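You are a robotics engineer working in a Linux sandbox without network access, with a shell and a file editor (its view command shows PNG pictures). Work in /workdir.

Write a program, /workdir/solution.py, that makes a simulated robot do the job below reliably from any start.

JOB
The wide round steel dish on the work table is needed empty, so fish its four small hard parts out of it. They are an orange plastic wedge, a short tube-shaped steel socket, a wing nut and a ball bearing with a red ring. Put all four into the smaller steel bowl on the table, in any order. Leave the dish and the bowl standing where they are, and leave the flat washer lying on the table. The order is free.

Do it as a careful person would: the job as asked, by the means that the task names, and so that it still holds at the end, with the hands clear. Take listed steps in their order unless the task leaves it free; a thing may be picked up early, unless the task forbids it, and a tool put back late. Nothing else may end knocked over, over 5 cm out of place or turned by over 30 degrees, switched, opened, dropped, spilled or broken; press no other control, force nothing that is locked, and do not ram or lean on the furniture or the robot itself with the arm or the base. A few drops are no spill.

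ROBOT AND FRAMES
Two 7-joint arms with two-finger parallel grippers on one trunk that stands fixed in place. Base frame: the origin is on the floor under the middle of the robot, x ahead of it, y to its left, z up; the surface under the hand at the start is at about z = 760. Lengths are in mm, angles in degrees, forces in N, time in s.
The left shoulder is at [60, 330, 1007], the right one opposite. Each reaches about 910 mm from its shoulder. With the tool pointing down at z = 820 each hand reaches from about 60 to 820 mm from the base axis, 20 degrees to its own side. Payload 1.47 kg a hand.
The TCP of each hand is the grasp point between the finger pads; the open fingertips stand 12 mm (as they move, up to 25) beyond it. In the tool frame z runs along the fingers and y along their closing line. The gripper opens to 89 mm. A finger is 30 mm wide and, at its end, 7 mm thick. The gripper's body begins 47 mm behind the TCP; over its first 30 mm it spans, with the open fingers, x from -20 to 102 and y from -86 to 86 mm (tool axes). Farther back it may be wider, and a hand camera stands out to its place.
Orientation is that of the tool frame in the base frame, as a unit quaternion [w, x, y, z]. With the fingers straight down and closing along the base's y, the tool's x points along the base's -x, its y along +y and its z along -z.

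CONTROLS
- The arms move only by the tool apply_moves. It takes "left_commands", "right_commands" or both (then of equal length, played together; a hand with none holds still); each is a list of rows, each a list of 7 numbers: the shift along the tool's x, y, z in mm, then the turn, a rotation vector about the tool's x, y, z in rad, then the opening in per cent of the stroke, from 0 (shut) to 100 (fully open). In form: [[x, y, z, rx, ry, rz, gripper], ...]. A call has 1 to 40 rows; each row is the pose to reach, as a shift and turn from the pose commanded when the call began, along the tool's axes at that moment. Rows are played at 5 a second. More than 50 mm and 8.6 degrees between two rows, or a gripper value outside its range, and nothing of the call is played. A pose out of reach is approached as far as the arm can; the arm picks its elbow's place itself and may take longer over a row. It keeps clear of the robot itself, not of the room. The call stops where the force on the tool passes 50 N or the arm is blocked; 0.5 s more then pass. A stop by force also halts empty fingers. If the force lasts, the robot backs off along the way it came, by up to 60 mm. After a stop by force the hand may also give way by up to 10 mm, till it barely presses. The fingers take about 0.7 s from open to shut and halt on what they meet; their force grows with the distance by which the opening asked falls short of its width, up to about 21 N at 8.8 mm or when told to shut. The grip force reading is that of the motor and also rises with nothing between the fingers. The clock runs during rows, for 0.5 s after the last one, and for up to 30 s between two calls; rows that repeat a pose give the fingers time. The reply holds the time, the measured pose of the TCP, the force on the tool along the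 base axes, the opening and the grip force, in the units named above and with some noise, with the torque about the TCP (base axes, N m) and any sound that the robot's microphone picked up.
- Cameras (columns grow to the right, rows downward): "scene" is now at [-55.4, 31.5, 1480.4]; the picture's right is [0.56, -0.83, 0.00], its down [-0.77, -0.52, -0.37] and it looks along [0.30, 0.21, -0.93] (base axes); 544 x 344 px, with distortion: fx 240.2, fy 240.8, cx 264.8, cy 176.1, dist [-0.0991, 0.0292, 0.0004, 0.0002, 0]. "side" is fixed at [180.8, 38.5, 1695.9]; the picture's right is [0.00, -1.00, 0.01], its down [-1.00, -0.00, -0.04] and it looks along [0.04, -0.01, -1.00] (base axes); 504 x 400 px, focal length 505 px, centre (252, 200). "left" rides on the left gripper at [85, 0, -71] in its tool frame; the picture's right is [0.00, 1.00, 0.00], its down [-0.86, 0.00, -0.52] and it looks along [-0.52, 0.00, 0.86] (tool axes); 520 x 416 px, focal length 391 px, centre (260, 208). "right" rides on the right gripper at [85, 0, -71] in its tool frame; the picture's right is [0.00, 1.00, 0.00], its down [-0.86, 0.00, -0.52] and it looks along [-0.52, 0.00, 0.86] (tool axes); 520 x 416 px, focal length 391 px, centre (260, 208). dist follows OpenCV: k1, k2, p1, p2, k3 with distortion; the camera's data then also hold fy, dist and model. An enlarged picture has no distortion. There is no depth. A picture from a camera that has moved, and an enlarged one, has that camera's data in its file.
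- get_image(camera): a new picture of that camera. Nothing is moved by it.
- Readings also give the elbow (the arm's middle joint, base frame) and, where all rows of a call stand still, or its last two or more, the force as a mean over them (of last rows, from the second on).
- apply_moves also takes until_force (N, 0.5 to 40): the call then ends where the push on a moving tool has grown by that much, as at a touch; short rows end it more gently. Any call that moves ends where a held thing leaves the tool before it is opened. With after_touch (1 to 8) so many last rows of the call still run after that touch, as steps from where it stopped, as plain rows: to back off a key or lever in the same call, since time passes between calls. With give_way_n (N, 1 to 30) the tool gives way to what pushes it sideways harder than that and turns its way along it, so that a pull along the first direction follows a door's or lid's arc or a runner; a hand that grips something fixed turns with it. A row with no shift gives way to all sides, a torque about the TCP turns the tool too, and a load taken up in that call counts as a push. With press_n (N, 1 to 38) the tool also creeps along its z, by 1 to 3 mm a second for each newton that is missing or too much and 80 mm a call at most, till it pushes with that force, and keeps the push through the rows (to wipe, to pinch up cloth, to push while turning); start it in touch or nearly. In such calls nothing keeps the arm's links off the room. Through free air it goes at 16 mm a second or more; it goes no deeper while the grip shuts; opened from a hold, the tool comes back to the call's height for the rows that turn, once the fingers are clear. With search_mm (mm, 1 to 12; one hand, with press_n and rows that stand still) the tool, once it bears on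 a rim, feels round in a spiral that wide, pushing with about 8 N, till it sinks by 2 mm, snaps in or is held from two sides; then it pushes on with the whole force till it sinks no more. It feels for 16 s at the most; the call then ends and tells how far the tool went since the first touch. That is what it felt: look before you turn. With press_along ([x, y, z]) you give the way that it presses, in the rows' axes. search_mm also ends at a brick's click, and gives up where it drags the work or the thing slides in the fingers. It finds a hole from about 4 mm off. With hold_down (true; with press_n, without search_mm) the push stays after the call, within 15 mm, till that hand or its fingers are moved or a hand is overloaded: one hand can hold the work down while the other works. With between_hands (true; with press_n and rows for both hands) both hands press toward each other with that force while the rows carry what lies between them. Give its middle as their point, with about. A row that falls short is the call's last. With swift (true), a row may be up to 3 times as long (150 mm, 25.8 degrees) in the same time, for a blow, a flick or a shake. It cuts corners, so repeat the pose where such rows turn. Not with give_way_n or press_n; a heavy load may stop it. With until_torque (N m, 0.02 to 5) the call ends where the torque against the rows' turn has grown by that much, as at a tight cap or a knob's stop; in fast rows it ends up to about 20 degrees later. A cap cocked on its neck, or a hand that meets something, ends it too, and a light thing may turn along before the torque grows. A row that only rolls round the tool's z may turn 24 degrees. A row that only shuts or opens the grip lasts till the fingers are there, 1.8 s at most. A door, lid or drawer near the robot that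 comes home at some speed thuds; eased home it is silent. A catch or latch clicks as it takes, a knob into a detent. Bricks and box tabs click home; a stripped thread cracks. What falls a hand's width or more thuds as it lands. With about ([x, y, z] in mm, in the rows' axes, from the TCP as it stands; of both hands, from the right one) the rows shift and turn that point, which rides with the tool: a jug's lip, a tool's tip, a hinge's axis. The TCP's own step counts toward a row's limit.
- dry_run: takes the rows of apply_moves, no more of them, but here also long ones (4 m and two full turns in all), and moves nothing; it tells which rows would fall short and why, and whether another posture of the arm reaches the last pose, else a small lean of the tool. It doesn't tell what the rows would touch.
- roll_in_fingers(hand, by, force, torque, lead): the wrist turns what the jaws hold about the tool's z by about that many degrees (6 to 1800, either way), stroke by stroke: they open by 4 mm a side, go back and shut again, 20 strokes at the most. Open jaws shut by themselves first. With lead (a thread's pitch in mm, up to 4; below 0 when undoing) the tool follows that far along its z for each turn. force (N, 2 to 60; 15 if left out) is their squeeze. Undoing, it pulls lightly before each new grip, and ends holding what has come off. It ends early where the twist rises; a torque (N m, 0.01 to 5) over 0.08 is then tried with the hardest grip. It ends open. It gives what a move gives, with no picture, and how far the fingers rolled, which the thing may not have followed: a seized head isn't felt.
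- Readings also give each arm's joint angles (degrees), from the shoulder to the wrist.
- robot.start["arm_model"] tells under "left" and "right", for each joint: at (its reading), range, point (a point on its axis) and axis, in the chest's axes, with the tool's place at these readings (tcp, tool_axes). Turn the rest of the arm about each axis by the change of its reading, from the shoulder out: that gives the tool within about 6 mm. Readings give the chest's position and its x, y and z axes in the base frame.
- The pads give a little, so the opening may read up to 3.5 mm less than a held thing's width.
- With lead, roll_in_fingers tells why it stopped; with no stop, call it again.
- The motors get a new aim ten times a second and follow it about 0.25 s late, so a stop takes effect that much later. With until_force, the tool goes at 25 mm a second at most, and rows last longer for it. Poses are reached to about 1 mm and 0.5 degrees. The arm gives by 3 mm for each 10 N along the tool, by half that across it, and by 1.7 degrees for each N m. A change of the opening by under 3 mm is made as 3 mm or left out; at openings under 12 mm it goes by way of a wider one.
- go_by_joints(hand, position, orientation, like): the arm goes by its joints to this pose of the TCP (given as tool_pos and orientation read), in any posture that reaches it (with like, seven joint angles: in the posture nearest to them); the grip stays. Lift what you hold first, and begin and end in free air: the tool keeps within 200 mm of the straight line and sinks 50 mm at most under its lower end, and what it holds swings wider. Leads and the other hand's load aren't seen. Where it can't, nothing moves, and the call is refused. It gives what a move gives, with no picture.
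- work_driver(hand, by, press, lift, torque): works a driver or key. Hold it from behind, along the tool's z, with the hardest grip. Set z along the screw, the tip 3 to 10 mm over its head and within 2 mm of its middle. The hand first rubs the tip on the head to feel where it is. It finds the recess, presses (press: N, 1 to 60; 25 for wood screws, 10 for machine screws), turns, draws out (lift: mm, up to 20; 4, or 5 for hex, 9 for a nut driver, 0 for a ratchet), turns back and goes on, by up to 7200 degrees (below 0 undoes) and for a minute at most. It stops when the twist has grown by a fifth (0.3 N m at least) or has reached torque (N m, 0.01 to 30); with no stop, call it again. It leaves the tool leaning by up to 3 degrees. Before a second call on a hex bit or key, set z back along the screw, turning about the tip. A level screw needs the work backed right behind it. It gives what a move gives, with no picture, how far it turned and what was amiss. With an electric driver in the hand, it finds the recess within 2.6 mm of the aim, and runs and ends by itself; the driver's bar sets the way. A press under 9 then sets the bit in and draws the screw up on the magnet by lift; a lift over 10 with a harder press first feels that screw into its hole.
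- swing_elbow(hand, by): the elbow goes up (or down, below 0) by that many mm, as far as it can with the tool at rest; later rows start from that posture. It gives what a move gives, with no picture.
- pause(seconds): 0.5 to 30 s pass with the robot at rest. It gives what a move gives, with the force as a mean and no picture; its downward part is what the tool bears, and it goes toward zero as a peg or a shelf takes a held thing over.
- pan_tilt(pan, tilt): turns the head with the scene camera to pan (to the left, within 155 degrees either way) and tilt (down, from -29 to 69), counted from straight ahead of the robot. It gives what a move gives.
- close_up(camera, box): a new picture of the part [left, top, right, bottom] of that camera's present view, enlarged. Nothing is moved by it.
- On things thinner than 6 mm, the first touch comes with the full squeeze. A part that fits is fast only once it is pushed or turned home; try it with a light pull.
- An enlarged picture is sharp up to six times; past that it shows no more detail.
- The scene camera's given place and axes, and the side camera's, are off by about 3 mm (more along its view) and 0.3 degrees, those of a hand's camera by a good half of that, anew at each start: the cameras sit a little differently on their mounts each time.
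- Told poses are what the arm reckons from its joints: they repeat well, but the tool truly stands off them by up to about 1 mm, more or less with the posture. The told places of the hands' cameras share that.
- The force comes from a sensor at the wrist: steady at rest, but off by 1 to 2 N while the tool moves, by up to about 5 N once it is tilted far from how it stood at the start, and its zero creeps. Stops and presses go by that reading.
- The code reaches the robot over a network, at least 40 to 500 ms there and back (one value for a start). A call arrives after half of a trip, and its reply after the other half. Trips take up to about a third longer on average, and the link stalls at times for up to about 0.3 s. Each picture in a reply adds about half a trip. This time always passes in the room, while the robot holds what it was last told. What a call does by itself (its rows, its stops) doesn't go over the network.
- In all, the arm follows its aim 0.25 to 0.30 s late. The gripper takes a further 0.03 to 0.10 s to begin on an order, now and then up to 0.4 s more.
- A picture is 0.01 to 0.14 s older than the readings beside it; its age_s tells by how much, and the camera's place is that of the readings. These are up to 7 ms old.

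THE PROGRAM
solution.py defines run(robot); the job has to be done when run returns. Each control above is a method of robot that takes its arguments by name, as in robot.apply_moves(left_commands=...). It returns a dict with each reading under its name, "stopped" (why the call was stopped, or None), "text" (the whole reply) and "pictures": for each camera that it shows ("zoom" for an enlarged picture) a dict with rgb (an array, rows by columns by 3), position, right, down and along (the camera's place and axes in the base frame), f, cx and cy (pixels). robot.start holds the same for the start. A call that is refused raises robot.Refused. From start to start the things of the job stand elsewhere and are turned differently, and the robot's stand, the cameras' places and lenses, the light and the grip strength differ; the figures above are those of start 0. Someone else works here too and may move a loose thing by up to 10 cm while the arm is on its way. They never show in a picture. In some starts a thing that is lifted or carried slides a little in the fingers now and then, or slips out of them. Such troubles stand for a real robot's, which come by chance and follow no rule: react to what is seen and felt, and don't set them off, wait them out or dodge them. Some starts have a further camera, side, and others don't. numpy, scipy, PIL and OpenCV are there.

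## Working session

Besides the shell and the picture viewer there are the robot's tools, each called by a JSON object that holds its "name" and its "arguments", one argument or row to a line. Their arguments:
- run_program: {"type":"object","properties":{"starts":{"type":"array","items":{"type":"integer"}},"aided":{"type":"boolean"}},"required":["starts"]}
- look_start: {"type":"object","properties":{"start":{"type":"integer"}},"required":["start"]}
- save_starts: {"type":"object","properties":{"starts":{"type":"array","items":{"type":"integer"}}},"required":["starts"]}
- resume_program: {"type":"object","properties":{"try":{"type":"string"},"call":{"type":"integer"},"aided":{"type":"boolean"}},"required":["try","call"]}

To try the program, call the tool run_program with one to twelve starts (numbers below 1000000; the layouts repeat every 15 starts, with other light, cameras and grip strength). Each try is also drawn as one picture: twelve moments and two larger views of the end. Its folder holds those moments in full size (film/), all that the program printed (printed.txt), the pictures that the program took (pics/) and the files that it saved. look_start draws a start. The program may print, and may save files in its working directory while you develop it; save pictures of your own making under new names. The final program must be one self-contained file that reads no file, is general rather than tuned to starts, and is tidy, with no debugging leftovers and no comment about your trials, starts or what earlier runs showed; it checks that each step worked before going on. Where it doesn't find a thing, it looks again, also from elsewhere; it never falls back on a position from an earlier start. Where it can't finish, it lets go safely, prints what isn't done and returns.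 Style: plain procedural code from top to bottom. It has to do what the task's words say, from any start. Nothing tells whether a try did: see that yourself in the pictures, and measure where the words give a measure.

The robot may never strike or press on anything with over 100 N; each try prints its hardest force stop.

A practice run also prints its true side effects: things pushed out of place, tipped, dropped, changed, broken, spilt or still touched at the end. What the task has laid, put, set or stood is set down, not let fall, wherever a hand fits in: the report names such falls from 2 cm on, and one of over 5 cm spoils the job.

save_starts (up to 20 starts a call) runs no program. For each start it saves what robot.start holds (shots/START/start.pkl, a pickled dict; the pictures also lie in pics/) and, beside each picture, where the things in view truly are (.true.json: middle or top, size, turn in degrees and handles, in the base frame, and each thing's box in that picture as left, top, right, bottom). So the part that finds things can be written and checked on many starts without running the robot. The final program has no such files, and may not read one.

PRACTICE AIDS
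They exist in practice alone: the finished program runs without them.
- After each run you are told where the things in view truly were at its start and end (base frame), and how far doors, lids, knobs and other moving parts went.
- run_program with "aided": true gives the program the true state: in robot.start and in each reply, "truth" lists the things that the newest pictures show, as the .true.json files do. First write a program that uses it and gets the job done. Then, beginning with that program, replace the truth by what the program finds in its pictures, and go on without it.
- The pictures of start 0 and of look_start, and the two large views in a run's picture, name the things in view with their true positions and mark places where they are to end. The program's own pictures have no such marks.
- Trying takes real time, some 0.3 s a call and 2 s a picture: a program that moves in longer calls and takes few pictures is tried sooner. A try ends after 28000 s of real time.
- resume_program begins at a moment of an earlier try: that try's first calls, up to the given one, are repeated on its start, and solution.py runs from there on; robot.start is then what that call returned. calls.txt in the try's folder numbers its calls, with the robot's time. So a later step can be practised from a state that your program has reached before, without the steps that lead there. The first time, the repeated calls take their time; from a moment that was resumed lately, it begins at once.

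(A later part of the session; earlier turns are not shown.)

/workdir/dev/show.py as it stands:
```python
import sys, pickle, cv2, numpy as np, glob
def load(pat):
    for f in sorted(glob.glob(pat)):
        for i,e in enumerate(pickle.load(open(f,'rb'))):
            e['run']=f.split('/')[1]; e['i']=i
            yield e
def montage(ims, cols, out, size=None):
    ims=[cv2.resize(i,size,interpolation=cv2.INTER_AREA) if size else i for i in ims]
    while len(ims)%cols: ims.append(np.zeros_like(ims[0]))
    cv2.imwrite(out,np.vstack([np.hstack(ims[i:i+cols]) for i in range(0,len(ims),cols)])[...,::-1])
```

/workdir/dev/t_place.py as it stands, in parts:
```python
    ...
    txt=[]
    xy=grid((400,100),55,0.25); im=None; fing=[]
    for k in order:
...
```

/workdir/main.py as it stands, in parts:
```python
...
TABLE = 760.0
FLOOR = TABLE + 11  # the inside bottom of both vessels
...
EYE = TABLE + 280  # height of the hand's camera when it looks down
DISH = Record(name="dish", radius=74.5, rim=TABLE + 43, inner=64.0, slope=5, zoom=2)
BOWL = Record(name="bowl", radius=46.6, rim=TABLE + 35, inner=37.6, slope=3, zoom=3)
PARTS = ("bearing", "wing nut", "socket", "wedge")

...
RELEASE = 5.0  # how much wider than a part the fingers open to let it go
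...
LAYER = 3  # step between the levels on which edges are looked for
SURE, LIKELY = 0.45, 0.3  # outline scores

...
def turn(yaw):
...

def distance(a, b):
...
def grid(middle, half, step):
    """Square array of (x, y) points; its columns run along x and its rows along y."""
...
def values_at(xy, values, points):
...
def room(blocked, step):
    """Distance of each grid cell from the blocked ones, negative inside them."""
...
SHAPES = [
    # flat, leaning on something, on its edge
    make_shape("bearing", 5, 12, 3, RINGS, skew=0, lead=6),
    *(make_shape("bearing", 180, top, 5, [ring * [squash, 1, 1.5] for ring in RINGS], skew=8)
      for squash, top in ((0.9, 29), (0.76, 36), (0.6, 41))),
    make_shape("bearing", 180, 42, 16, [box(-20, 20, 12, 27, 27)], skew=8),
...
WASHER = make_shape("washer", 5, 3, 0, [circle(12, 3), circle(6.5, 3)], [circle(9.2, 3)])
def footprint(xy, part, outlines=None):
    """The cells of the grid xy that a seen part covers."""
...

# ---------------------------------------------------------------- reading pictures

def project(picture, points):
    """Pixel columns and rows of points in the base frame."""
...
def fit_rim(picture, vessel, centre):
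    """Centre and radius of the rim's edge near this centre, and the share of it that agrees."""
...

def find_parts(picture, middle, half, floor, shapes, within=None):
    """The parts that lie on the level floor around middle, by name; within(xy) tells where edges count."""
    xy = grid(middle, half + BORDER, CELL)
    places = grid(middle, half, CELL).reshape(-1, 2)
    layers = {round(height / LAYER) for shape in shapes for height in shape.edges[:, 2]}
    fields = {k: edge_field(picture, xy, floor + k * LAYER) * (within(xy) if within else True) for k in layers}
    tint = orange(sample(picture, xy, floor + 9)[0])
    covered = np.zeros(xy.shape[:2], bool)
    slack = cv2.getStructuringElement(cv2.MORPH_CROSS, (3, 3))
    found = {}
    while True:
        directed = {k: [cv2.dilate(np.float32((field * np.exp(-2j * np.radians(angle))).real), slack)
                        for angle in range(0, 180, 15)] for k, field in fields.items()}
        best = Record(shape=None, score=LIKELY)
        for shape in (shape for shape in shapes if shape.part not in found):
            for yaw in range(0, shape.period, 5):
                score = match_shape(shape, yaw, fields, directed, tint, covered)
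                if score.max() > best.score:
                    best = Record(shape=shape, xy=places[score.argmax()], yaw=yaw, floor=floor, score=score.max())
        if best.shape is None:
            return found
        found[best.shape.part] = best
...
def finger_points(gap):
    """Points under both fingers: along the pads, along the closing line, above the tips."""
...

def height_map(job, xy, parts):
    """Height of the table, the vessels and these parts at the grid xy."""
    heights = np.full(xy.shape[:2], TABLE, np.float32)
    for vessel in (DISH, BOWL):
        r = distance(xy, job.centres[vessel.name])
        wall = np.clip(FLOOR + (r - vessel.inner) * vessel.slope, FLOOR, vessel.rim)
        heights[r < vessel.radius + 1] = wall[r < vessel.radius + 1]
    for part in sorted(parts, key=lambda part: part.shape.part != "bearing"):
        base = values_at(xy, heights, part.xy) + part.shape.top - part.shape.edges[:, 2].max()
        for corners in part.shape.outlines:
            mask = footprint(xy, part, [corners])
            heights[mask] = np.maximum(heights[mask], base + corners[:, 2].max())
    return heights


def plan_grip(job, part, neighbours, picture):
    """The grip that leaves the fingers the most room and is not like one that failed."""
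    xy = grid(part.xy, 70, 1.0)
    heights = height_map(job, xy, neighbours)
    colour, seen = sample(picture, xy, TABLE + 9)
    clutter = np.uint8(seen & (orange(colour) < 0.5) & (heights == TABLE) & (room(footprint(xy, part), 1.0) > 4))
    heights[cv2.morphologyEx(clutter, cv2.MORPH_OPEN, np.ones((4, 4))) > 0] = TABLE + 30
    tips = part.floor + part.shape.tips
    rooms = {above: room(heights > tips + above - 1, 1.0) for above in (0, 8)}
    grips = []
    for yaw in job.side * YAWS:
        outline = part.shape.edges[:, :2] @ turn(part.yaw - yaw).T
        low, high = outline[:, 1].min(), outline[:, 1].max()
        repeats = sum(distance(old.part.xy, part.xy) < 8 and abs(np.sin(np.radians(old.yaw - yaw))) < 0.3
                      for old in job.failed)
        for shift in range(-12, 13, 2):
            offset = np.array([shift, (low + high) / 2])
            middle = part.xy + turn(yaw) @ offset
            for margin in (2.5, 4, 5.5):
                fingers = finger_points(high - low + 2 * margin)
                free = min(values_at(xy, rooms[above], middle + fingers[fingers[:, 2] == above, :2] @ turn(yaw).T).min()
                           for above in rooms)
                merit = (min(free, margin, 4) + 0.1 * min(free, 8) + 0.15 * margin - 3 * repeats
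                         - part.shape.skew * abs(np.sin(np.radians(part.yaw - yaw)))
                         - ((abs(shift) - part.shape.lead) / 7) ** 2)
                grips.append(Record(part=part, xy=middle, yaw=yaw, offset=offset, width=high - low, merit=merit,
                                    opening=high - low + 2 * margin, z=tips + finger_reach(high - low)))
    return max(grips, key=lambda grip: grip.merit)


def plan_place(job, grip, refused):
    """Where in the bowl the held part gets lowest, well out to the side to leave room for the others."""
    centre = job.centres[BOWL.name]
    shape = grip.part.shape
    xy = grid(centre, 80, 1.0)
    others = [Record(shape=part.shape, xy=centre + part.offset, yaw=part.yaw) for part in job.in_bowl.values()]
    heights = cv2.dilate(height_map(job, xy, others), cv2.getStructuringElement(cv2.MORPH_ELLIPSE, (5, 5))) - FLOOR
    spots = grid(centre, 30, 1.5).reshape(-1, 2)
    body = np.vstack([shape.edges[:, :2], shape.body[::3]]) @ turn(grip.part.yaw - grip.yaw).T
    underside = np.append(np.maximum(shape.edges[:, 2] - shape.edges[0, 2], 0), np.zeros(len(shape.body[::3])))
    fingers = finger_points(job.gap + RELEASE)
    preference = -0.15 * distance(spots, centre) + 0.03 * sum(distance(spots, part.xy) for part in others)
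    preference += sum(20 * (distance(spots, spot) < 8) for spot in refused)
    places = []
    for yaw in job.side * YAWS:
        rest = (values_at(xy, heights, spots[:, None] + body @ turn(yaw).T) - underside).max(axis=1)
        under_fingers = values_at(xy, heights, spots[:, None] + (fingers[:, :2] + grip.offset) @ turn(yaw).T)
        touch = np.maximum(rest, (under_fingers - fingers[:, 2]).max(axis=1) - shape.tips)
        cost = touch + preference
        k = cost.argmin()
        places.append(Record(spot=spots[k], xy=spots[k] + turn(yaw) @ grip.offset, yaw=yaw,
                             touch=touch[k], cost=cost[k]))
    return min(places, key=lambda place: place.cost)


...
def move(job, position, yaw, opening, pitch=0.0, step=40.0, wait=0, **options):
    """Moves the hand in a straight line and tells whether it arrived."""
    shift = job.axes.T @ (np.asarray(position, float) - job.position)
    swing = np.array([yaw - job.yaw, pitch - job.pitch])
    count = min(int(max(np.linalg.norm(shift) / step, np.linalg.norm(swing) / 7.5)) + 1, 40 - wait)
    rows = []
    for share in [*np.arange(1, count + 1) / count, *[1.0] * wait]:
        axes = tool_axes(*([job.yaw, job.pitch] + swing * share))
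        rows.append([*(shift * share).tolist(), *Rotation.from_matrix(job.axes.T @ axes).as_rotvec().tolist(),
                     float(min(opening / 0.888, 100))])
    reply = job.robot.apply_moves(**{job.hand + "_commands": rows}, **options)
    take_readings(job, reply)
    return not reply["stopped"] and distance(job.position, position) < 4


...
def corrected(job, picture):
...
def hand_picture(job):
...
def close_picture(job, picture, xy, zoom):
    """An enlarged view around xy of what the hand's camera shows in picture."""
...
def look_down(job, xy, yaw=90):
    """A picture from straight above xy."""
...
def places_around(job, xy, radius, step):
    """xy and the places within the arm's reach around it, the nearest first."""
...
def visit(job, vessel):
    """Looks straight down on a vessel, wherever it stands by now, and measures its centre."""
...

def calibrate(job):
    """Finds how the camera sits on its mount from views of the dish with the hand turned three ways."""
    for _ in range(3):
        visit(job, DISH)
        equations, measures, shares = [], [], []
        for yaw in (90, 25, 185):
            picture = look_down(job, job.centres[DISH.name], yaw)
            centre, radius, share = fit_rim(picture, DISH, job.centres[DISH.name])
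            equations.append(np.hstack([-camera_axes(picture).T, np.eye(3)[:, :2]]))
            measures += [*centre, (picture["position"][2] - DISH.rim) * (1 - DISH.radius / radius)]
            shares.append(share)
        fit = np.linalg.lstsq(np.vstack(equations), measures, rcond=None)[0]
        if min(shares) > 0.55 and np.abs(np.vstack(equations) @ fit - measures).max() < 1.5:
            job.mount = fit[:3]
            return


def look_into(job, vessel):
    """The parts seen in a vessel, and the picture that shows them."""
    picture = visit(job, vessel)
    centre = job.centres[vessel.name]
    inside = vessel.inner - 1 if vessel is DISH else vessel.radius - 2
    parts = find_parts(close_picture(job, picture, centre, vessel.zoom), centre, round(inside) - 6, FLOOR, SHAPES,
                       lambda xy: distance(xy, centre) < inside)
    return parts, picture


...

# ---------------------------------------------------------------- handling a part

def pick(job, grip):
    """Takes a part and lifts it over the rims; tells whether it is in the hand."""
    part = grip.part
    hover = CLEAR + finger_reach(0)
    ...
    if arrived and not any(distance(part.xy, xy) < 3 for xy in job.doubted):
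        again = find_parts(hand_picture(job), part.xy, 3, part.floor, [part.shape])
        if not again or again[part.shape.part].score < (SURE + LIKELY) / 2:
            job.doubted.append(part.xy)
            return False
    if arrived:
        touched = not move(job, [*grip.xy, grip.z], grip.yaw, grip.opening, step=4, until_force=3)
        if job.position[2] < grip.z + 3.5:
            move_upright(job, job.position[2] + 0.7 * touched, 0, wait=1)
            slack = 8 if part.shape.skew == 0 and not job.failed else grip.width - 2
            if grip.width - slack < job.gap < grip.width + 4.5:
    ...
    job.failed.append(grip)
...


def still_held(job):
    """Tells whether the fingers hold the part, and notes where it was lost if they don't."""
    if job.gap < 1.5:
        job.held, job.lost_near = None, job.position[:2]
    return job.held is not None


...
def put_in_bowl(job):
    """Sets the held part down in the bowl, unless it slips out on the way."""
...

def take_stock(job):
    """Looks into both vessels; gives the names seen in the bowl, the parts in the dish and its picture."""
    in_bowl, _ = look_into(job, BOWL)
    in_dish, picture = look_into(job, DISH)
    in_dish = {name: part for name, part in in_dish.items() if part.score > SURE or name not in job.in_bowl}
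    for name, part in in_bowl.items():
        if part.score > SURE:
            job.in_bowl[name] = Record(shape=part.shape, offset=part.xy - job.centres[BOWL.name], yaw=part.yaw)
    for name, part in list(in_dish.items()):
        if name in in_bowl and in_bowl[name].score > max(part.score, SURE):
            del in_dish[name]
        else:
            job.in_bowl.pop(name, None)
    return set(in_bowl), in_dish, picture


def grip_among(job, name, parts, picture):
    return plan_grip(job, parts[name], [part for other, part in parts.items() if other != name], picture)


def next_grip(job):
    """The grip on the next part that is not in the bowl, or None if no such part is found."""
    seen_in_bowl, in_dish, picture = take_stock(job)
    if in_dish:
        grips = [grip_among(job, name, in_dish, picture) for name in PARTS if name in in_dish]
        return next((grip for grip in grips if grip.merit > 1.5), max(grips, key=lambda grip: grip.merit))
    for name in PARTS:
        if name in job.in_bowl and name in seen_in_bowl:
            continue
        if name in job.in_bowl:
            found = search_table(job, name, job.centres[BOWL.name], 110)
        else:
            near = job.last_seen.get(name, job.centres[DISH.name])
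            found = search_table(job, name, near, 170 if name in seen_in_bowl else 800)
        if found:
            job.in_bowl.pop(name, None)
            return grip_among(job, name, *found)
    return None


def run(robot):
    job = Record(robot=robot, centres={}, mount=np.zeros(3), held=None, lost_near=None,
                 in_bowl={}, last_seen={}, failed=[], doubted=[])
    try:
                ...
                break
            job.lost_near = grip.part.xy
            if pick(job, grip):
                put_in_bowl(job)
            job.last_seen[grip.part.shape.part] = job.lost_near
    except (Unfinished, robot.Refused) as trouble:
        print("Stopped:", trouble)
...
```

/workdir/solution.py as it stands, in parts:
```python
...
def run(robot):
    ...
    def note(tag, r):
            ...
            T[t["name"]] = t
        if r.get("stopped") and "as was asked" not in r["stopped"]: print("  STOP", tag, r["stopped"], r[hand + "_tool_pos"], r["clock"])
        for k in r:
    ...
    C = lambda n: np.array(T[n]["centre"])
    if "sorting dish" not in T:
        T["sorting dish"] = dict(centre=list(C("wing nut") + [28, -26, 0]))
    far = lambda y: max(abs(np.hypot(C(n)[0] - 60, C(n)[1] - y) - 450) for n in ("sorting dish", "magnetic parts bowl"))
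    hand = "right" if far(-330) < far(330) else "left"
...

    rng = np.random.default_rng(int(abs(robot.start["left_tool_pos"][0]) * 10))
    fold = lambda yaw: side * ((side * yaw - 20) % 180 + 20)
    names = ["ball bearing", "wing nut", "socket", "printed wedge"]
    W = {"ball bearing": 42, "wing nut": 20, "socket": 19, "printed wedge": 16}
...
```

View /workdir/view/g.png

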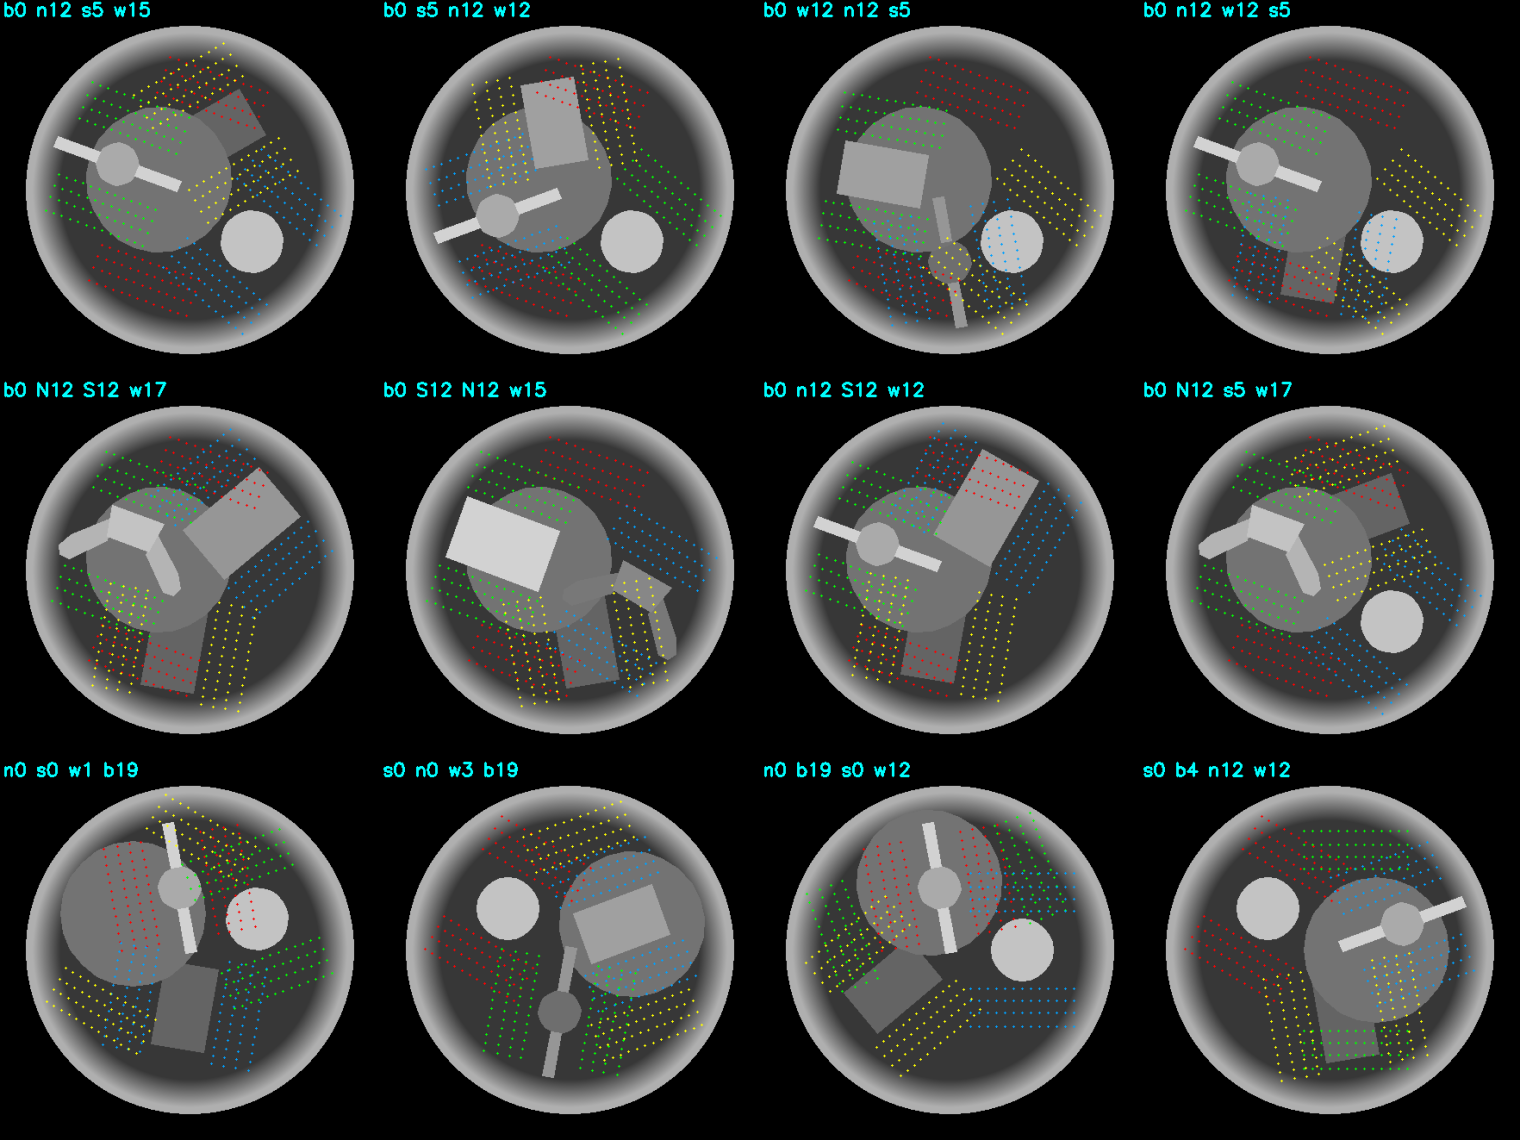

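```bash
cd /workdir; python - <<'E'
s=open('main.py').read()
s=s.replace('''def height_map(job, xy, parts):
    """Height of the table, the vessels and these parts at the grid xy."""''','''def height_map(job, xy, parts, margin=0.0):
    """Height of the table, the vessels and these parts, widened by margin, at the 1 mm grid xy."""''')
s=s.replace("mask = footprint(xy, part, [corners])\n","mask = room(footprint(xy, part, [corners]), 1.0) <= margin\n")
s=s.replace("heights = cv2.dilate(height_map(job, xy, others), cv2.getStructuringElement(cv2.MORPH_ELLIPSE, (5, 5))) - FLOOR","heights = height_map(job, xy, others, margin=1.5) - FLOOR")
s=s.replace('''        rest = (values_at(xy, heights, spots[:, None] + body @ turn(yaw).T) - underside).max(axis=1)
''','''        under_part = np.maximum(values_at(xy, heights, spots[:, None] + body @ turn(yaw).T) - underside, 0)
        rest = under_part.max(axis=1)
''')
s=s.replace("cost = touch + preference","overhang = rest - under_part.mean(axis=1)\n        cost = touch + 0.3 * rest + 0.7 * overhang + preference")
s=s.replace("finger_points(job.gap + RELEASE)","finger_points(job.gap + RELEASE + 1)")
s=s.replace("-0.15 * distance(spots, centre) + 0.03","-0.1 * distance(spots, centre) + 0.03")
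open('main.py','w').write(s)
t=open('dev/t_place.py').read().replace("xy=grid((400,100),55,0.25)","xy=grid((400,100),55,0.25)")
open('dev/t_place.py','w').write(t)
E
python dev/t_place.py bnsw bsnw bwns bnws bNSw bSNw bnSw bNsw nswb snwb nbsw sbnw
```

```text
0.14493107795715332
```

View /workdir/view/g.png

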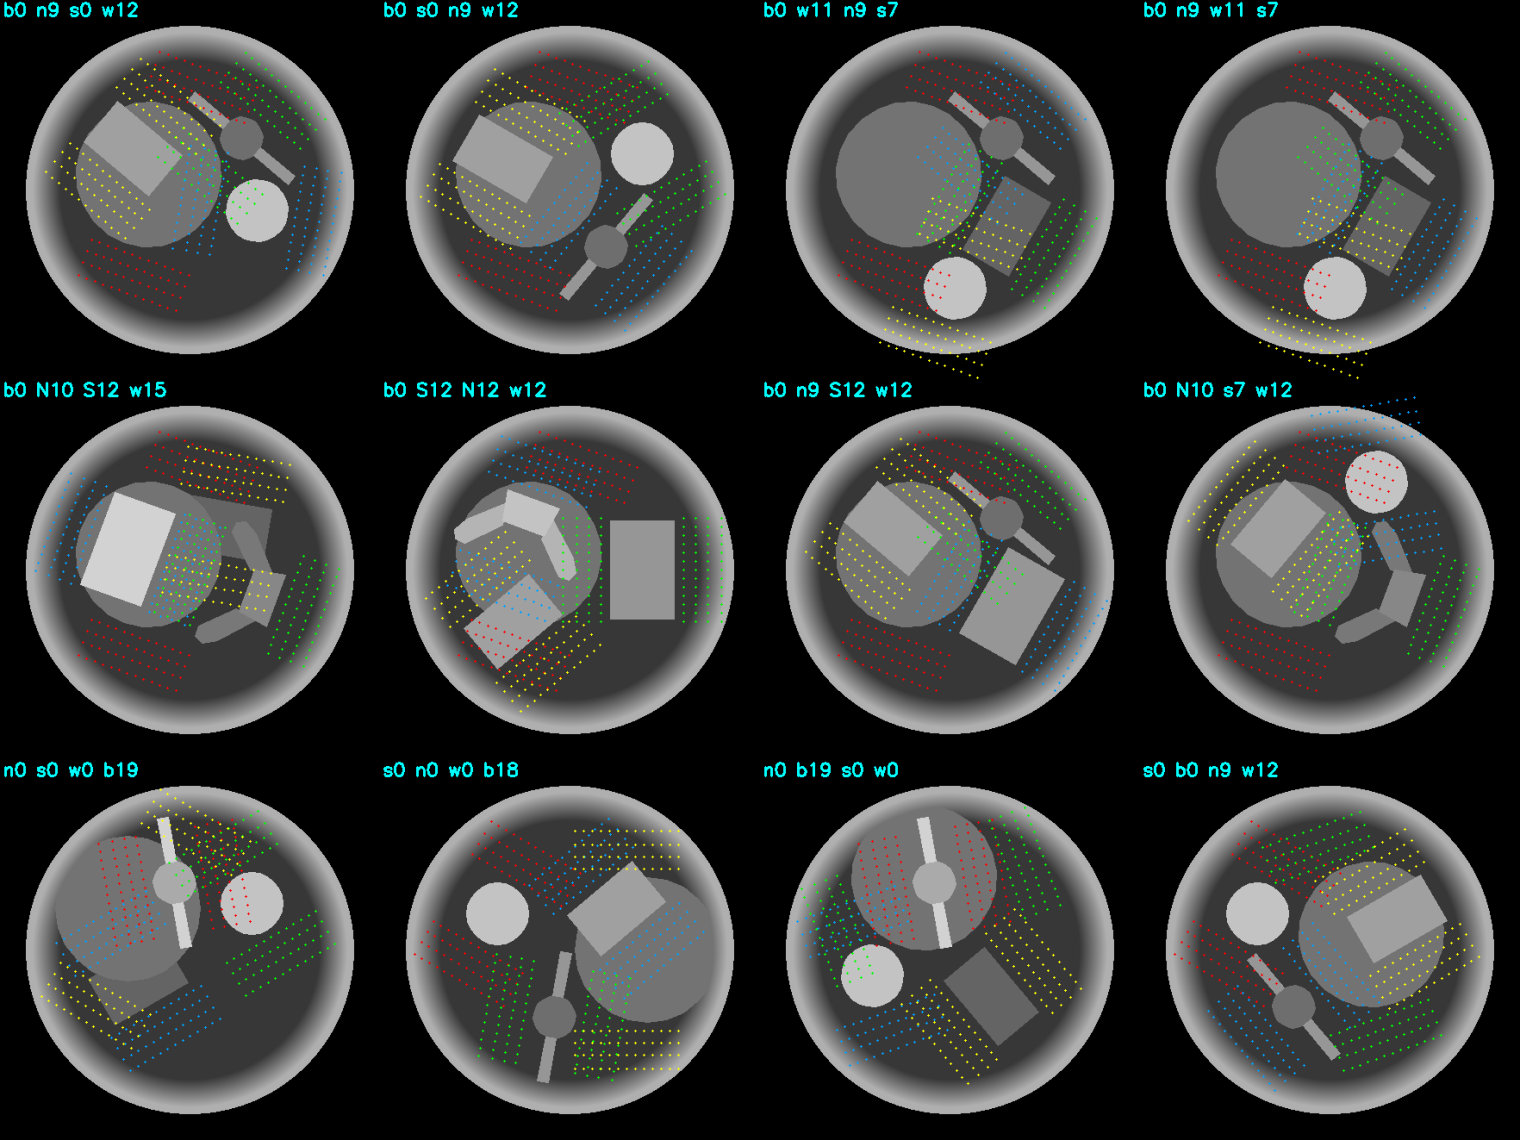

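```bash
cd /workdir; python - <<'E'
s=open('main.py').read()
s=s.replace('PARTS = ("bearing", "wing nut", "socket", "wedge")','PARTS = ("bearing", "socket", "wing nut", "wedge")  # in this order they pack best')
s=s.replace('SURE, LIKELY = 0.45, 0.3  # outline scores','SURE, LIKELY, POSSIBLE, FAINT = 0.45, 0.38, 0.3, 0.2  # outline scores')
s=s.replace("def find_parts(picture, middle, half, floor, shapes, within=None):","def find_parts(picture, middle, half, floor, shapes, least, within=None):")
s=s.replace("best = Record(shape=None, score=LIKELY)","best = Record(shape=None, score=least)")
a=s.index("def look_into(job, vessel):"); b=s.index("# ---------------------------------------------------------------- handling")
s=s[:a]+'''def parts_in(job, vessel, picture, least):
    """The parts that a view from above shows in a vessel."""
    centre = job.centres[vessel.name]
    return find_parts(close_picture(job, picture, centre, vessel.zoom), centre, round(vessel.view) - 6, FLOOR,
                      SHAPES, least, lambda xy: distance(xy, centre) < vessel.view)


def parts_on_table(job, name, picture, place):
    """The parts on the table around place; the wanted one has to pass a closer look as well."""
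    def on_table(xy):
        return np.all([distance(xy, job.centres[v.name]) > v.radius + 3 for v in (DISH, BOWL)], axis=0)

    shapes = [shape for shape in SHAPES if shape.part == name or shape.part not in job.in_bowl] + [WASHER]
    parts = find_parts(close_picture(job, picture, place, 1.5), place, 70, TABLE, shapes, POSSIBLE, on_table)
    if name in parts:
        place = parts[name].xy
        picture = look_down(job, place)
        parts = find_parts(close_picture(job, picture, place, 2.5), place, 36, TABLE, shapes, LIKELY, on_table)
    return parts, picture


def search(job, name, near, radius):
    """Looks for a part from many places around near; gives it with its neighbours and a picture, or None."""
    for place in places_around(job, near, radius, 75):
        picture = look_down(job, place)
        if distance(place, job.centres[DISH.name]) < 50:
            parts = parts_in(job, DISH, picture, POSSIBLE if name in job.in_bowl else FAINT)
        else:
            parts, picture = parts_on_table(job, name, picture, place)
        if name in parts and (parts[name].score > SURE or len(failures_at(job, parts[name].xy)) < 3):
            return parts, picture
    return None


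'''+s[b:]
s=s.replace('inner=64.0, slope=5, zoom=2)','inner=64.0, slope=5, view=63, zoom=2)').replace('inner=37.6, slope=3, zoom=3)','inner=37.6, slope=3, view=44, zoom=3)')
s=s.replace('''def plan_grip(job''','''def failures_at(job, xy):
    return [grip for grip in job.failed if distance(grip.part.xy, xy) < 8]


def plan_grip(job''')
s=s.replace('''sum(distance(old.part.xy, part.xy) < 8 and abs(np.sin(np.radians(old.yaw - yaw))) < 0.3
                      for old in job.failed)''','''sum(abs(np.sin(np.radians(old.yaw - yaw))) < 0.3 for old in failures_at(job, part.xy))''')
s=s.replace('''        again = find_parts(hand_picture(job), part.xy, 3, part.floor, [part.shape])
        if not again or again[part.shape.part].score < (SURE + LIKELY) / 2:
''','''        if not find_parts(hand_picture(job), part.xy, 3, part.floor, [part.shape], LIKELY):
''')
s=s.replace("part.shape.skew == 0 and not job.failed","part.shape.skew == 0 and not failures_at(job, part.xy)")
a=s.index("def take_stock(job):"); b=s.index("def run(robot):")
s=s[:a]+'''def take_stock(job):
    """Looks into both vessels; gives what is seen in the bowl and in the dish, and a picture of the dish."""
    in_bowl = parts_in(job, BOWL, visit(job, BOWL), POSSIBLE)
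    picture = visit(job, DISH)
    in_dish = parts_in(job, DISH, picture, POSSIBLE)
    for name in PARTS:
        bowl_score, dish_score = (seen[name].score if name in seen else 0 for seen in (in_bowl, in_dish))
        if name in in_bowl:
            in_bowl[name].offset = in_bowl[name].xy - job.centres[BOWL.name]
        if bowl_score > max(SURE, dish_score):
            job.in_bowl[name] = in_bowl[name]
        elif dish_score > SURE:
            job.in_bowl.pop(name, None)
    return in_bowl, {name: part for name, part in in_dish.items() if name not in job.in_bowl}, picture


def next_grip(job):
    """The grip on the next part that is not in the bowl, or None if no such part is found."""
    seen_in_bowl, in_dish, picture = take_stock(job)
    cramped = []
    for name in PARTS:
        if name in in_dish:
            grip = plan_grip(job, name, in_dish, picture)
            if grip.merit > 0:
                return grip
            cramped.append(grip)
        elif name not in job.in_bowl or not (in_dish or name in seen_in_bowl):
            no_trace = not (in_dish or name in job.in_bowl or name in seen_in_bowl)
            found = search(job, name, job.last_seen.get(name, job.centres[DISH.name]), 800 if no_trace else 160)
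            if found:
                job.in_bowl.pop(name, None)
                return plan_grip(job, name, *found)
            if name in seen_in_bowl:
                job.in_bowl[name] = seen_in_bowl[name]
    return max(cramped, key=lambda grip: grip.merit, default=None)


'''+s[b:]
s=s.replace('''def plan_grip(job, part, neighbours, picture):
    """The grip that leaves the fingers the most room and is not like one that failed."""
    xy = grid(part.xy, 70, 1.0)
    heights = height_map(job, xy, neighbours)''','''def plan_grip(job, name, parts, picture):
    """The grip on one of the parts that leaves the fingers the most room and is not like one that failed."""
    part = parts[name]
    xy = grid(part.xy, 70, 1.0)
    heights = height_map(job, xy, [other for other in parts.values() if other is not part])''')
s=s.replace('''    """Tells whether the fingers hold the part, and notes where it was lost if they don't."""
    if job.gap < 1.5:
        job.held, job.lost_near = None, job.position[:2]
''','''    """Tells whether the fingers still hold the part, and notes where it was last had."""
    job.last_seen[job.held.part.shape.part] = job.position[:2]
    if job.gap < 1.5:
        job.held = None
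''')
s=s.replace("held=None, lost_near=None,","held=None,")
s=s.replace('''            job.lost_near = grip.part.xy
            if pick(job, grip):
                put_in_bowl(job)
            job.last_seen[grip.part.shape.part] = job.lost_near
''','''            job.last_seen[grip.part.shape.part] = grip.part.xy
            if pick(job, grip):
                put_in_bowl(job)
''')
open('main.py','w').write(s)
E
cat > dev/harness.py <<'E'


# ================= dev harness
import pickle as _pickle, time as _time
_NAMES = {"bearing": "ball bearing", "socket": "socket", "wing nut": "wing nut", "wedge": "printed wedge", "dish": "sorting dish", "bowl": "magnetic parts bowl", "washer": "washer"}
_run = run
def run(robot):
    T, LOG, OUT, S = {}, [], [], {"slips": 0}
    rng = np.random.default_rng(int(abs(robot.start["left_tool_pos"][0]) * 10) + SEED)
    def say(*a): OUT.append(" ".join(str(x) for x in a))
    class Proxy:
        Refused = robot.Refused
        start = robot.start
        def __getattr__(self, name):
            def call(**kw):
                job = S.get("job")
                if name == "apply_moves" and job is not None and job.held and S["slips"] < SLIPS and not kw.get("until_force"):
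                    key = job.hand + "_commands"; rows = kw[key]
                    if np.hypot(*rows[-1][:2]) > 60 and abs(rows[-1][2]) < 15 and rng.uniform() < CHANCE:
                        S["slips"] += 1
                        f = rng.uniform(*RANGE); n = max(1, int(np.ceil(f * len(rows))))
                        part = [[v * f * (k + 1) / n for v in rows[-1][:6]] + [0] for k in range(n)]
                        g = (job.gap + 8) / 0.888
                        part += [part[-1][:6] + [g]] * 2
                        robot.apply_moves(**{key: part})
                        r = robot.apply_moves(**{key: [[0, 0, -20, 0, 0, 0, g], [0, 0, -20, 0, 0, 0, 0]]})
                        r["stopped"] = "forced slip"; say("FORCED%.2f" % f)
                        return r
                r = getattr(robot, name)(**kw)
                for t in r.get("truth", []):
                    if "size" in t: T[t["name"]] = t
                if "clock" in r: S["clock"] = r["clock"]
                if r.get("stopped") and "as was asked" not in r["stopped"]: say("STOP[" + r["stopped"][:60] + "]")
                if "out of reach" in r.get("text", ""): say("UNREACHED")
                if r.get("pictures") and job is not None:
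                    LOG.append(dict(pictures=r["pictures"], truth=dict(T), mount=job.mount, centres=dict(job.centres), clock=S.get("clock"), n=len(OUT)))
                return r
            return call
    G = globals()
    def wrap(name, after):
        fn = G.get("_orig_" + name, G[name]); G["_orig_" + name] = fn
        def new(*a, **k):
            S["job"] = a[0]
            r = fn(*a, **k); after(r, *a); return r
        G[name] = new
    def err(name, xy):
        t = T.get(_NAMES[name]); return "?" if t is None else "%.1f" % distance(t["centre"][:2], xy)
    wrap("survey", lambda r, job: say(job.hand, "scene", err("dish", job.centres["dish"]), err("bowl", job.centres["bowl"])))
    wrap("calibrate", lambda r, job: say("mount", np.round(job.mount, 1)))
    def on_grip(g, job):
        if g: say("\n ", g.part.shape.part, "#%d" % [s is g.part.shape for s in SHAPES].index(True), "T" if g.part.floor == TABLE else "D", "s%.2f" % g.part.score, "e" + err(g.part.shape.part, g.part.xy), "t%s" % T.get(_NAMES[g.part.shape.part], {}).get("tilt"), "m%.1f" % g.merit, "o%d" % g.offset[0])
    wrap("next_grip", on_grip)
    wrap("pick", lambda r, job, g: say("gap%.1f" % job.gap if r else "FAIL" if job.failed and job.failed[-1] is g else "LOST" if g.part.shape.part in job.last_seen and job.gap < 1.5 else "doubt"))
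    wrap("plan_place", lambda p, job, *a: S.update(touch=p.touch))
    wrap("lower", lambda h, job, *a: say("h%.0f/%.0f" % (h, S["touch"])))
    wrap("search", lambda r, job, name, near, radius: say("\n  search", name, radius, "found" if r else "NONE"))
    wrap("take_stock", lambda r, job: S.update(stock={k: round(float(v.score), 2) for k, v in r[0].items()}))
    if "hook" in G: hook(G, S, T, say, robot)
    t0 = _time.process_time()
    try:
        _run(Proxy())
    finally:
        if "magnetic parts bowl" in T:
            b = np.array(T["magnetic parts bowl"]["centre"])
            say("\n  end", {n: (int(distance(T[_NAMES[n]]["centre"][:2], b[:2])), int(T[_NAMES[n]]["centre"][2] - FLOOR)) for n in PARTS if _NAMES[n] in T})
        say(list(S.get("stock", {}).values()), "clock", S.get("clock"), "cpu %.0f" % (_time.process_time() - t0))
        print(" ".join(OUT))
        _pickle.dump(LOG, open("log.pkl", "wb"))
E
cat > dev/build.sh <<'E'
#!/bin/bash
# usage: build.sh SLIPS CHANCE LO HI SEED [hookfile]
cd /workdir
{ cat main.py; echo; echo "SLIPS, CHANCE, RANGE, SEED = $1, $2, ($3, $4), $5"; [ -n "$6" ] && cat $6; cat dev/harness.py; } > solution.py
python -c "import solution"
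E
chmod +x dev/build.sh; dev/build.sh 0 0 0 1 0; wc -l main.py
```

```text
701 main.py
```

{"name": "run_program", "arguments": {
  "starts": [0,3],
  "aided": true
}}

```text
start 0: the program ran to its end; ended at 215 s after 115 calls; force stops 0; side effects: none; picture: runs/007_start0/film.png
truly, at the start (base frame, mm): printed wedge middle [344.0, -83.0, 775.0], turned -90.0 degrees; magnetic parts bowl middle [262.0, 136.0, 777.0], turned 170.0 degrees; socket middle [398.0, -84.0, 785.0], turned -90.0 degrees; wing nut middle [342.0, -30.0, 781.0], turned -90.0 degrees; ball bearing middle [394.0, -30.0, 777.0], turned -90.0 degrees; kitchen scale tare button middle [514.0, 165.0, 779.0], slid to -0.0 (shut 0.0, open 2.0); kitchen scale middle [600.0, 220.0, 769.0], turned -90.0 degrees; sorting dish middle [370.0, -56.0, 781.0], turned -90.0 degrees; motor plug middle [611.0, 40.0, 768.0], turned -90.0 degrees; washer middle [330.0, -276.0, 761.0], turned -90.0 degrees; open key middle [518.0, -320.0, 820.0], slid to -0.0 (shut 0.0, open 3.0); close key middle [518.0, -353.0, 820.0], slid to -0.0 (shut 0.0, open 3.0); wire brush middle [700.0, 88.0, 780.0], turned 0.0 degrees; cycle key middle [518.0, -386.0, 820.0], slid to -0.0 (shut 0.0, open 3.0); mode switch middle [520.0, -426.0, 823.0], slid to 0.0 (shut 0.0, open 16.0); claw driver middle [540.0, -380.0, 788.0], turned -90.0 degrees
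truly, at the end (base frame, mm): printed wedge middle [243.0, 139.0, 787.0], turned -99.0 degrees; magnetic parts bowl middle [262.0, 135.0, 777.0], turned 172.0 degrees; socket middle [286.0, 134.0, 785.0], turned 129.0 degrees; wing nut middle [268.0, 115.0, 781.0], turned -169.0 degrees; ball bearing middle [253.0, 141.0, 777.0], turned 22.0 degrees; sorting dish middle [370.0, -56.0, 781.0], turned -90.0 degrees; washer middle [330.0, -276.0, 761.0], turned -90.0 degrees; open key middle [518.0, -320.0, 820.0], slid to -0.0 (shut 0.0, open 3.0); close key middle [518.0, -353.0, 820.0], slid to -0.0 (shut 0.0, open 3.0); motor plug middle [611.0, 40.0, 768.0], turned -90.0 degrees; cycle key middle [518.0, -386.0, 820.0], slid to -0.0 (shut 0.0, open 3.0); kitchen scale tare button middle [514.0, 165.0, 779.0], slid to -0.0 (shut 0.0, open 2.0); claw driver middle [540.0, -380.0, 788.0], turned -90.0 degrees; motor lead middle [692.0, -106.0, 763.0]; kitchen scale middle [600.0, 220.0, 769.0], turned -90.0 degrees; wire brush middle [700.0, 88.0, 780.0], turned 0.0 degrees
truly, parts that move: kitchen scale tare button slides from 0 (shut) to 2 (open) mm: -0 at the start, -0 to -0 on the way, -0 at the end; open key slides from 0 (shut) to 3 (open) mm: -0 at the start, -0 to -0 on the way, -0 at the end; close key slides from 0 (shut) to 3 (open) mm: -0 at the start, -0 to -0 on the way, -0 at the end; cycle key slides from 0 (shut) to 3 (open) mm: -0 at the start, -0 to -0 on the way, -0 at the end; mode switch slides from 0 (shut) to 16 (open) mm: 0 at the start, 0 to 0 on the way, 0 at the end; driver power switch slides from 0 (shut) to 16 (open) mm: 0 at the start, 0 to 0 on the way, 0 at the end
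All four parts are in the bowl.
right scene 4.5 2.0 mount [-0.4  1.4 -0.7] 
  bearing #0 D s0.82 e1.8 t0 m5.5 o6 gap41.6 h0/0 
  socket #9 D s0.74 e1.6 t0 m5.6 o0 gap19.2 h0/0 
  wing nut #5 D s0.68 e1.4 t0 m4.8 o4 gap12.4 h9/14 
  wedge #11 D s0.95 e2.5 t0 m5.4 o0 gap15.9 h12/12 
  search wedge 160 found 
  wedge #13 T s0.43 e40.7 t0 m-7.3 o0 doubt 
  end {'bearing': (10, 6), 'socket': (24, 14), 'wing nut': (20, 10), 'wedge': (19, 16)} [0.66, 0.6, 0.61, 0.56] clock 213.5 cpu 46

start 3: the program ran to its end; ended at 156 s after 83 calls; force stops 0; side effects: none; picture: runs/007_start3/film.png
truly, at the start (base frame, mm): printed wedge middle [394.0, -99.0, 775.0], turned -90.0 degrees; magnetic parts bowl middle [407.0, 141.0, 777.0], turned 7.0 degrees; socket middle [448.0, -100.0, 785.0], turned -90.0 degrees; wing nut middle [392.0, -46.0, 781.0], turned -90.0 degrees; ball bearing middle [444.0, -46.0, 777.0], turned -90.0 degrees; sorting dish middle [420.0, -72.0, 781.0], turned -90.0 degrees; washer middle [380.0, -292.0, 761.0], turned -90.0 degrees; kitchen scale tare button middle [564.0, 165.0, 779.0], slid to -0.0 (shut 0.0, open 2.0); open key middle [568.0, -320.0, 820.0], slid to -0.0 (shut 0.0, open 3.0); close key middle [568.0, -353.0, 820.0], slid to -0.0 (shut 0.0, open 3.0); cycle key middle [568.0, -386.0, 820.0], slid to -0.0 (shut 0.0, open 3.0); motor plug middle [661.0, 40.0, 768.0], turned -90.0 degrees; mode switch middle [570.0, -426.0, 823.0], slid to 0.0 (shut 0.0, open 16.0); kitchen scale middle [650.0, 220.0, 769.0], turned -90.0 degrees
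truly, at the end (base frame, mm): printed wedge middle [424.0, 157.0, 787.0], turned 10.0 degrees; magnetic parts bowl middle [406.0, 141.0, 777.0], turned 4.0 degrees; socket middle [387.0, 151.0, 785.0], turned -63.0 degrees; wing nut middle [395.0, 126.0, 781.0], turned -40.0 degrees; ball bearing middle [420.0, 150.0, 777.0], turned -122.0 degrees; sorting dish middle [420.0, -72.0, 781.0], turned -90.0 degrees; kitchen scale tare button middle [564.0, 165.0, 779.0], slid to -0.0 (shut 0.0, open 2.0); motor plug middle [661.0, 40.0, 768.0], turned -90.0 degrees; washer middle [380.0, -292.0, 761.0], turned -90.0 degrees; open key middle [568.0, -320.0, 820.0], slid to -0.0 (shut 0.0, open 3.0); mode switch middle [570.0, -426.0, 823.0], slid to 0.0 (shut 0.0, open 16.0); kitchen scale middle [650.0, 220.0, 769.0], turned -90.0 degrees; motor lead middle [742.0, -106.0, 763.0]; cycle key middle [568.0, -386.0, 820.0], slid to -0.0 (shut 0.0, open 3.0); close key middle [568.0, -353.0, 820.0], slid to -0.0 (shut 0.0, open 3.0); driver power switch middle [612.0, -426.0, 823.0], slid to 0.0 (shut 0.0, open 16.0)
truly, parts that move: kitchen scale tare button slides from 0 (shut) to 2 (open) mm: -0 at the start, -0 to -0 on the way, -0 at the end; open key slides from 0 (shut) to 3 (open) mm: -0 at the start, -0 to -0 on the way, -0 at the end; close key slides from 0 (shut) to 3 (open) mm: -0 at the start, -0 to -0 on the way, -0 at the end; cycle key slides from 0 (shut) to 3 (open) mm: -0 at the start, -0 to -0 on the way, -0 at the end; mode switch slides from 0 (shut) to 16 (open) mm: 0 at the start, 0 to 0 on the way, 0 at the end; driver power switch slides from 0 (shut) to 16 (open) mm: 0 at the start, 0 to 0 on the way, 0 at the end
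All four parts are in the bowl.
left scene 4.0 3.2 mount [ 0.6 -0.2  1.5] 
  bearing #0 D s0.78 e1.8 t0 m5.6 o-6 gap41.4 h0/0 
  socket #9 D s0.72 e1.0 t0 m5.6 o0 gap19.4 h-0/0 
  wing nut #5 D s0.75 e0.9 t0 m4.8 o-4 gap12.5 h9/9 
  wedge #11 D s0.93 e0.9 t0 m4.5 o6 gap16.0 h12/12 
  end {'bearing': (16, 6), 'socket': (21, 14), 'wing nut': (18, 10), 'wedge': (24, 16)} [0.71, 0.67, 0.65, 0.57] clock 155.8 cpu 39
```

```bash
cd /workdir; cat > dev/t_log.py <<'E'
import sys,pickle; sys.path.insert(0,'dev'); sys.path.insert(0,'.')
from show import montage
from main import *
def load(run): return pickle.load(open('runs/%s/log.pkl'%run,'rb'))
def pic_of(e): 
    k=list(e['pictures'])[0]; p=e['pictures'][k]
    return k,(corrected(Record(mount=e['mount']),p) if k!='scene' else p)
def draw(pic,parts):
    im=pic['rgb'].copy()
    for k,(n,f) in enumerate(parts.items()):
        for c in f.shape.outlines:
            P=np.column_stack([c[:,:2]@turn(f.yaw).T+f.xy,f.floor+c[:,2]])
            cv2.polylines(im,[np.int32(np.column_stack(project(pic,P))*8-4)],True,(0,255,0),1,cv2.LINE_AA,3)
        cv2.putText(im,'%s %.2f'%(n,f.score),(3,36+18*k),0,0.55,(0,255,255),1)
    return im
if __name__=='__main__':
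    for run in sys.argv[1:]:
        for i,e in enumerate(load(run)):
            k,pic=pic_of(e)
            if k in('scene','zoom'): continue
            for v,n in((DISH,'sorting dish'),(BOWL,'magnetic parts bowl')):
                t=np.array(e['truth'][n]['centre'][:2])
                if distance(pic['position'][:2],t)>110: continue
                c,r,sh=fit_rim(pic,v,t)
                if sh>0.3: print(i,v.name,'cam z %.0f'%pic['position'][2],np.round(c-t,1),'r %.1f share %.2f'%(r,sh),np.round(pic['right'],1))
E
python dev/t_log.py 007_start0 | head -24; python dev/t_log.py 007_start3 | head -14
```

```text
1 dish cam z 1039 [2.2 2.5] r 74.2 share 1.00 [ 1. -0.  0.]
2 dish cam z 1041 [2.1 2.6] r 74.2 share 1.00 [1. 0. 0.]
3 dish cam z 1040 [0.4 2.2] r 74.2 share 1.00 [0.4 0.9 0. ]
4 dish cam z 1040 [2.8 0.9] r 74.2 share 1.00 [-0.1 -1.  -0. ]
5 bowl cam z 1041 [1.6 1.4] r 46.6 share 0.85 [ 1.  0. -0.]
7 dish cam z 1041 [1.9 1.1] r 74.5 share 1.00 [ 1.  0. -0.]
10 bowl cam z 917 [0.6 1. ] r 46.5 share 0.68 [0.3 0.9 0. ]
11 bowl cam z 1040 [1.4 1.5] r 46.6 share 0.84 [ 1. -0.  0.]
13 dish cam z 1041 [1.9 1.4] r 74.5 share 1.00 [ 1. -0.  0.]
15 dish cam z 914 [1.  1.2] r 74.0 share 0.38 [ 0.8  0.6 -0. ]
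16 bowl cam z 931 [2.1 0.8] r 46.5 share 0.55 [-0.2 -1.  -0. ]
17 bowl cam z 1041 [1.3 1.6] r 46.5 share 0.88 [1. 0. 0.]
19 dish cam z 1041 [1.9 1.4] r 74.5 share 1.00 [ 1. -0. -0.]
21 dish cam z 912 [1.  1.6] r 74.3 share 0.47 [ 1. -0.  0.]
22 bowl cam z 917 [1.5 1.3] r 46.5 share 0.61 [ 0.2 -1.  -0. ]
23 bowl cam z 1041 [2.  1.7] r 46.5 share 0.85 [ 1. -0. -0.]
25 dish cam z 1041 [1.8 1.2] r 74.5 share 1.00 [ 1. -0. -0.]
27 dish cam z 913 [1.6 1.6] r 74.1 share 0.46 [ 0.9 -0.3  0. ]
28 bowl cam z 915 [1.4 2.1] r 46.2 share 0.64 [ 1.  -0.2 -0. ]
29 bowl cam z 1041 [0.9 1.9] r 46.6 share 0.80 [1. 0. 0.]
31 dish cam z 1041 [1.7 1.3] r 74.4 share 1.00 [1. 0. 0.]
33 bowl cam z 1041 [0.9 1.9] r 46.6 share 0.91 [ 1.  0. -0.]
35 bowl cam z 1041 [1.1 1.8] r 46.7 share 0.60 [ 1. -0. -0.]
37 bowl cam z 1040 [1.  1.6] r 46.8 share 0.54 [ 1. -0. -0.]
1 dish cam z 1038 [0.3 0.7] r 74.9 share 0.99 [-1. -0.  0.]
2 dish cam z 1039 [0.3 0.6] r 75.0 share 0.99 [-1. -0. -0.]
3 dish cam z 1039 [0.1 0.1] r 75.0 share 0.99 [-0.4  0.9  0. ]
4 dish cam z 1040 [-0.3  1.3] r 74.9 share 0.98 [ 0.1 -1.  -0. ]
5 bowl cam z 1037 [-0.2  0.6] r 46.6 share 0.95 [-1. -0.  0.]
7 dish cam z 1037 [-0.3  0.8] r 74.4 share 0.98 [-1. -0. -0.]
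9 dish cam z 909 [-0.6  0.4] r 74.0 share 0.34 [-0.8  0.6  0. ]
10 bowl cam z 913 [-1.2  0.7] r 46.2 share 0.67 [-0.3  0.9 -0. ]
11 bowl cam z 1037 [-0.1  0.8] r 46.6 share 0.97 [-1. -0.  0.]
13 dish cam z 1038 [-0.5  0.4] r 74.4 share 0.98 [-1. -0. -0.]
16 bowl cam z 927 [0.  0.5] r 46.4 share 0.64 [-0.3 -0.9  0. ]
17 bowl cam z 1038 [-0.2  0.4] r 46.5 share 0.93 [-1. -0.  0.]
19 dish cam z 1038 [-0.4  0.8] r 74.4 share 0.98 [-1. -0. -0.]
21 dish cam z 908 [-0.8 -0.3] r 74.1 share 0.38 [-1.  0.  0.]
```

```bash
cd /workdir; cat > dev/t_pics.py <<'E'
import sys; sys.path.insert(0,'dev')
from t_log import *
# args: run:idx[:mode]  mode b/d/t
ims=[]
for a in sys.argv[1:]:
    run,i,*m=a.split(':'); e=load(run)[int(i)]; k,pic=pic_of(e); parts={}
    C=e['centres']
    if m and m[0] in 'bd':
        v=BOWL if m[0]=='b' else DISH; c=C[v.name]
        parts=find_parts(pic,c,round(v.view)-6,FLOOR,SHAPES,0.15,lambda xy:distance(xy,c)<v.view)
    elif m:
        parts=find_parts(pic,pic['position'][:2],70 if pic['f']<700 else 36,TABLE,SHAPES+[WASHER],0.2,lambda xy:np.all([distance(xy,C[v.name])>v.radius+3 for v in(DISH,BOWL)],axis=0))
    im=draw(pic,parts); cv2.putText(im,a,(3,16),0,0.5,(255,255,255),1); ims.append(cv2.resize(im,(520,416)))
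montage(ims,3,'view/g.png')
E
python - <<'E'
import sys; sys.path.insert(0,'dev')
from t_log import *
L=load('007_start0')
print([(i,list(e['pictures'])[0][0],int(pic_of(e)[1]['f']),*np.int32(pic_of(e)[1]['position'][:2]).tolist()) for i,e in enumerate(L) if i>=29 and 'zoom' in e['pictures']])
E
```

```text
[(30, 'z', 1174, 265, 136), (32, 'z', 781, 372, -54), (34, 'z', 585, 245, 140), (36, 'z', 976, 258, 73), (38, 'z', 584, 246, 64), (40, 'z', 973, 187, 75), (42, 'z', 585, 319, 140), (44, 'z', 973, 279, 75), (46, 'z', 584, 246, 214), (48, 'z', 976, 191, 178), (51, 'z', 1169, 263, 135), (53, 'z', 781, 371, -55)]
```

```bash
cd /workdir; python dev/t_pics.py 007_start0:30:b 007_start0:34:t 007_start0:36:t 007_start0:46:t 007_start0:48:t 007_start0:51:b && echo ok
```

```text
ok
```

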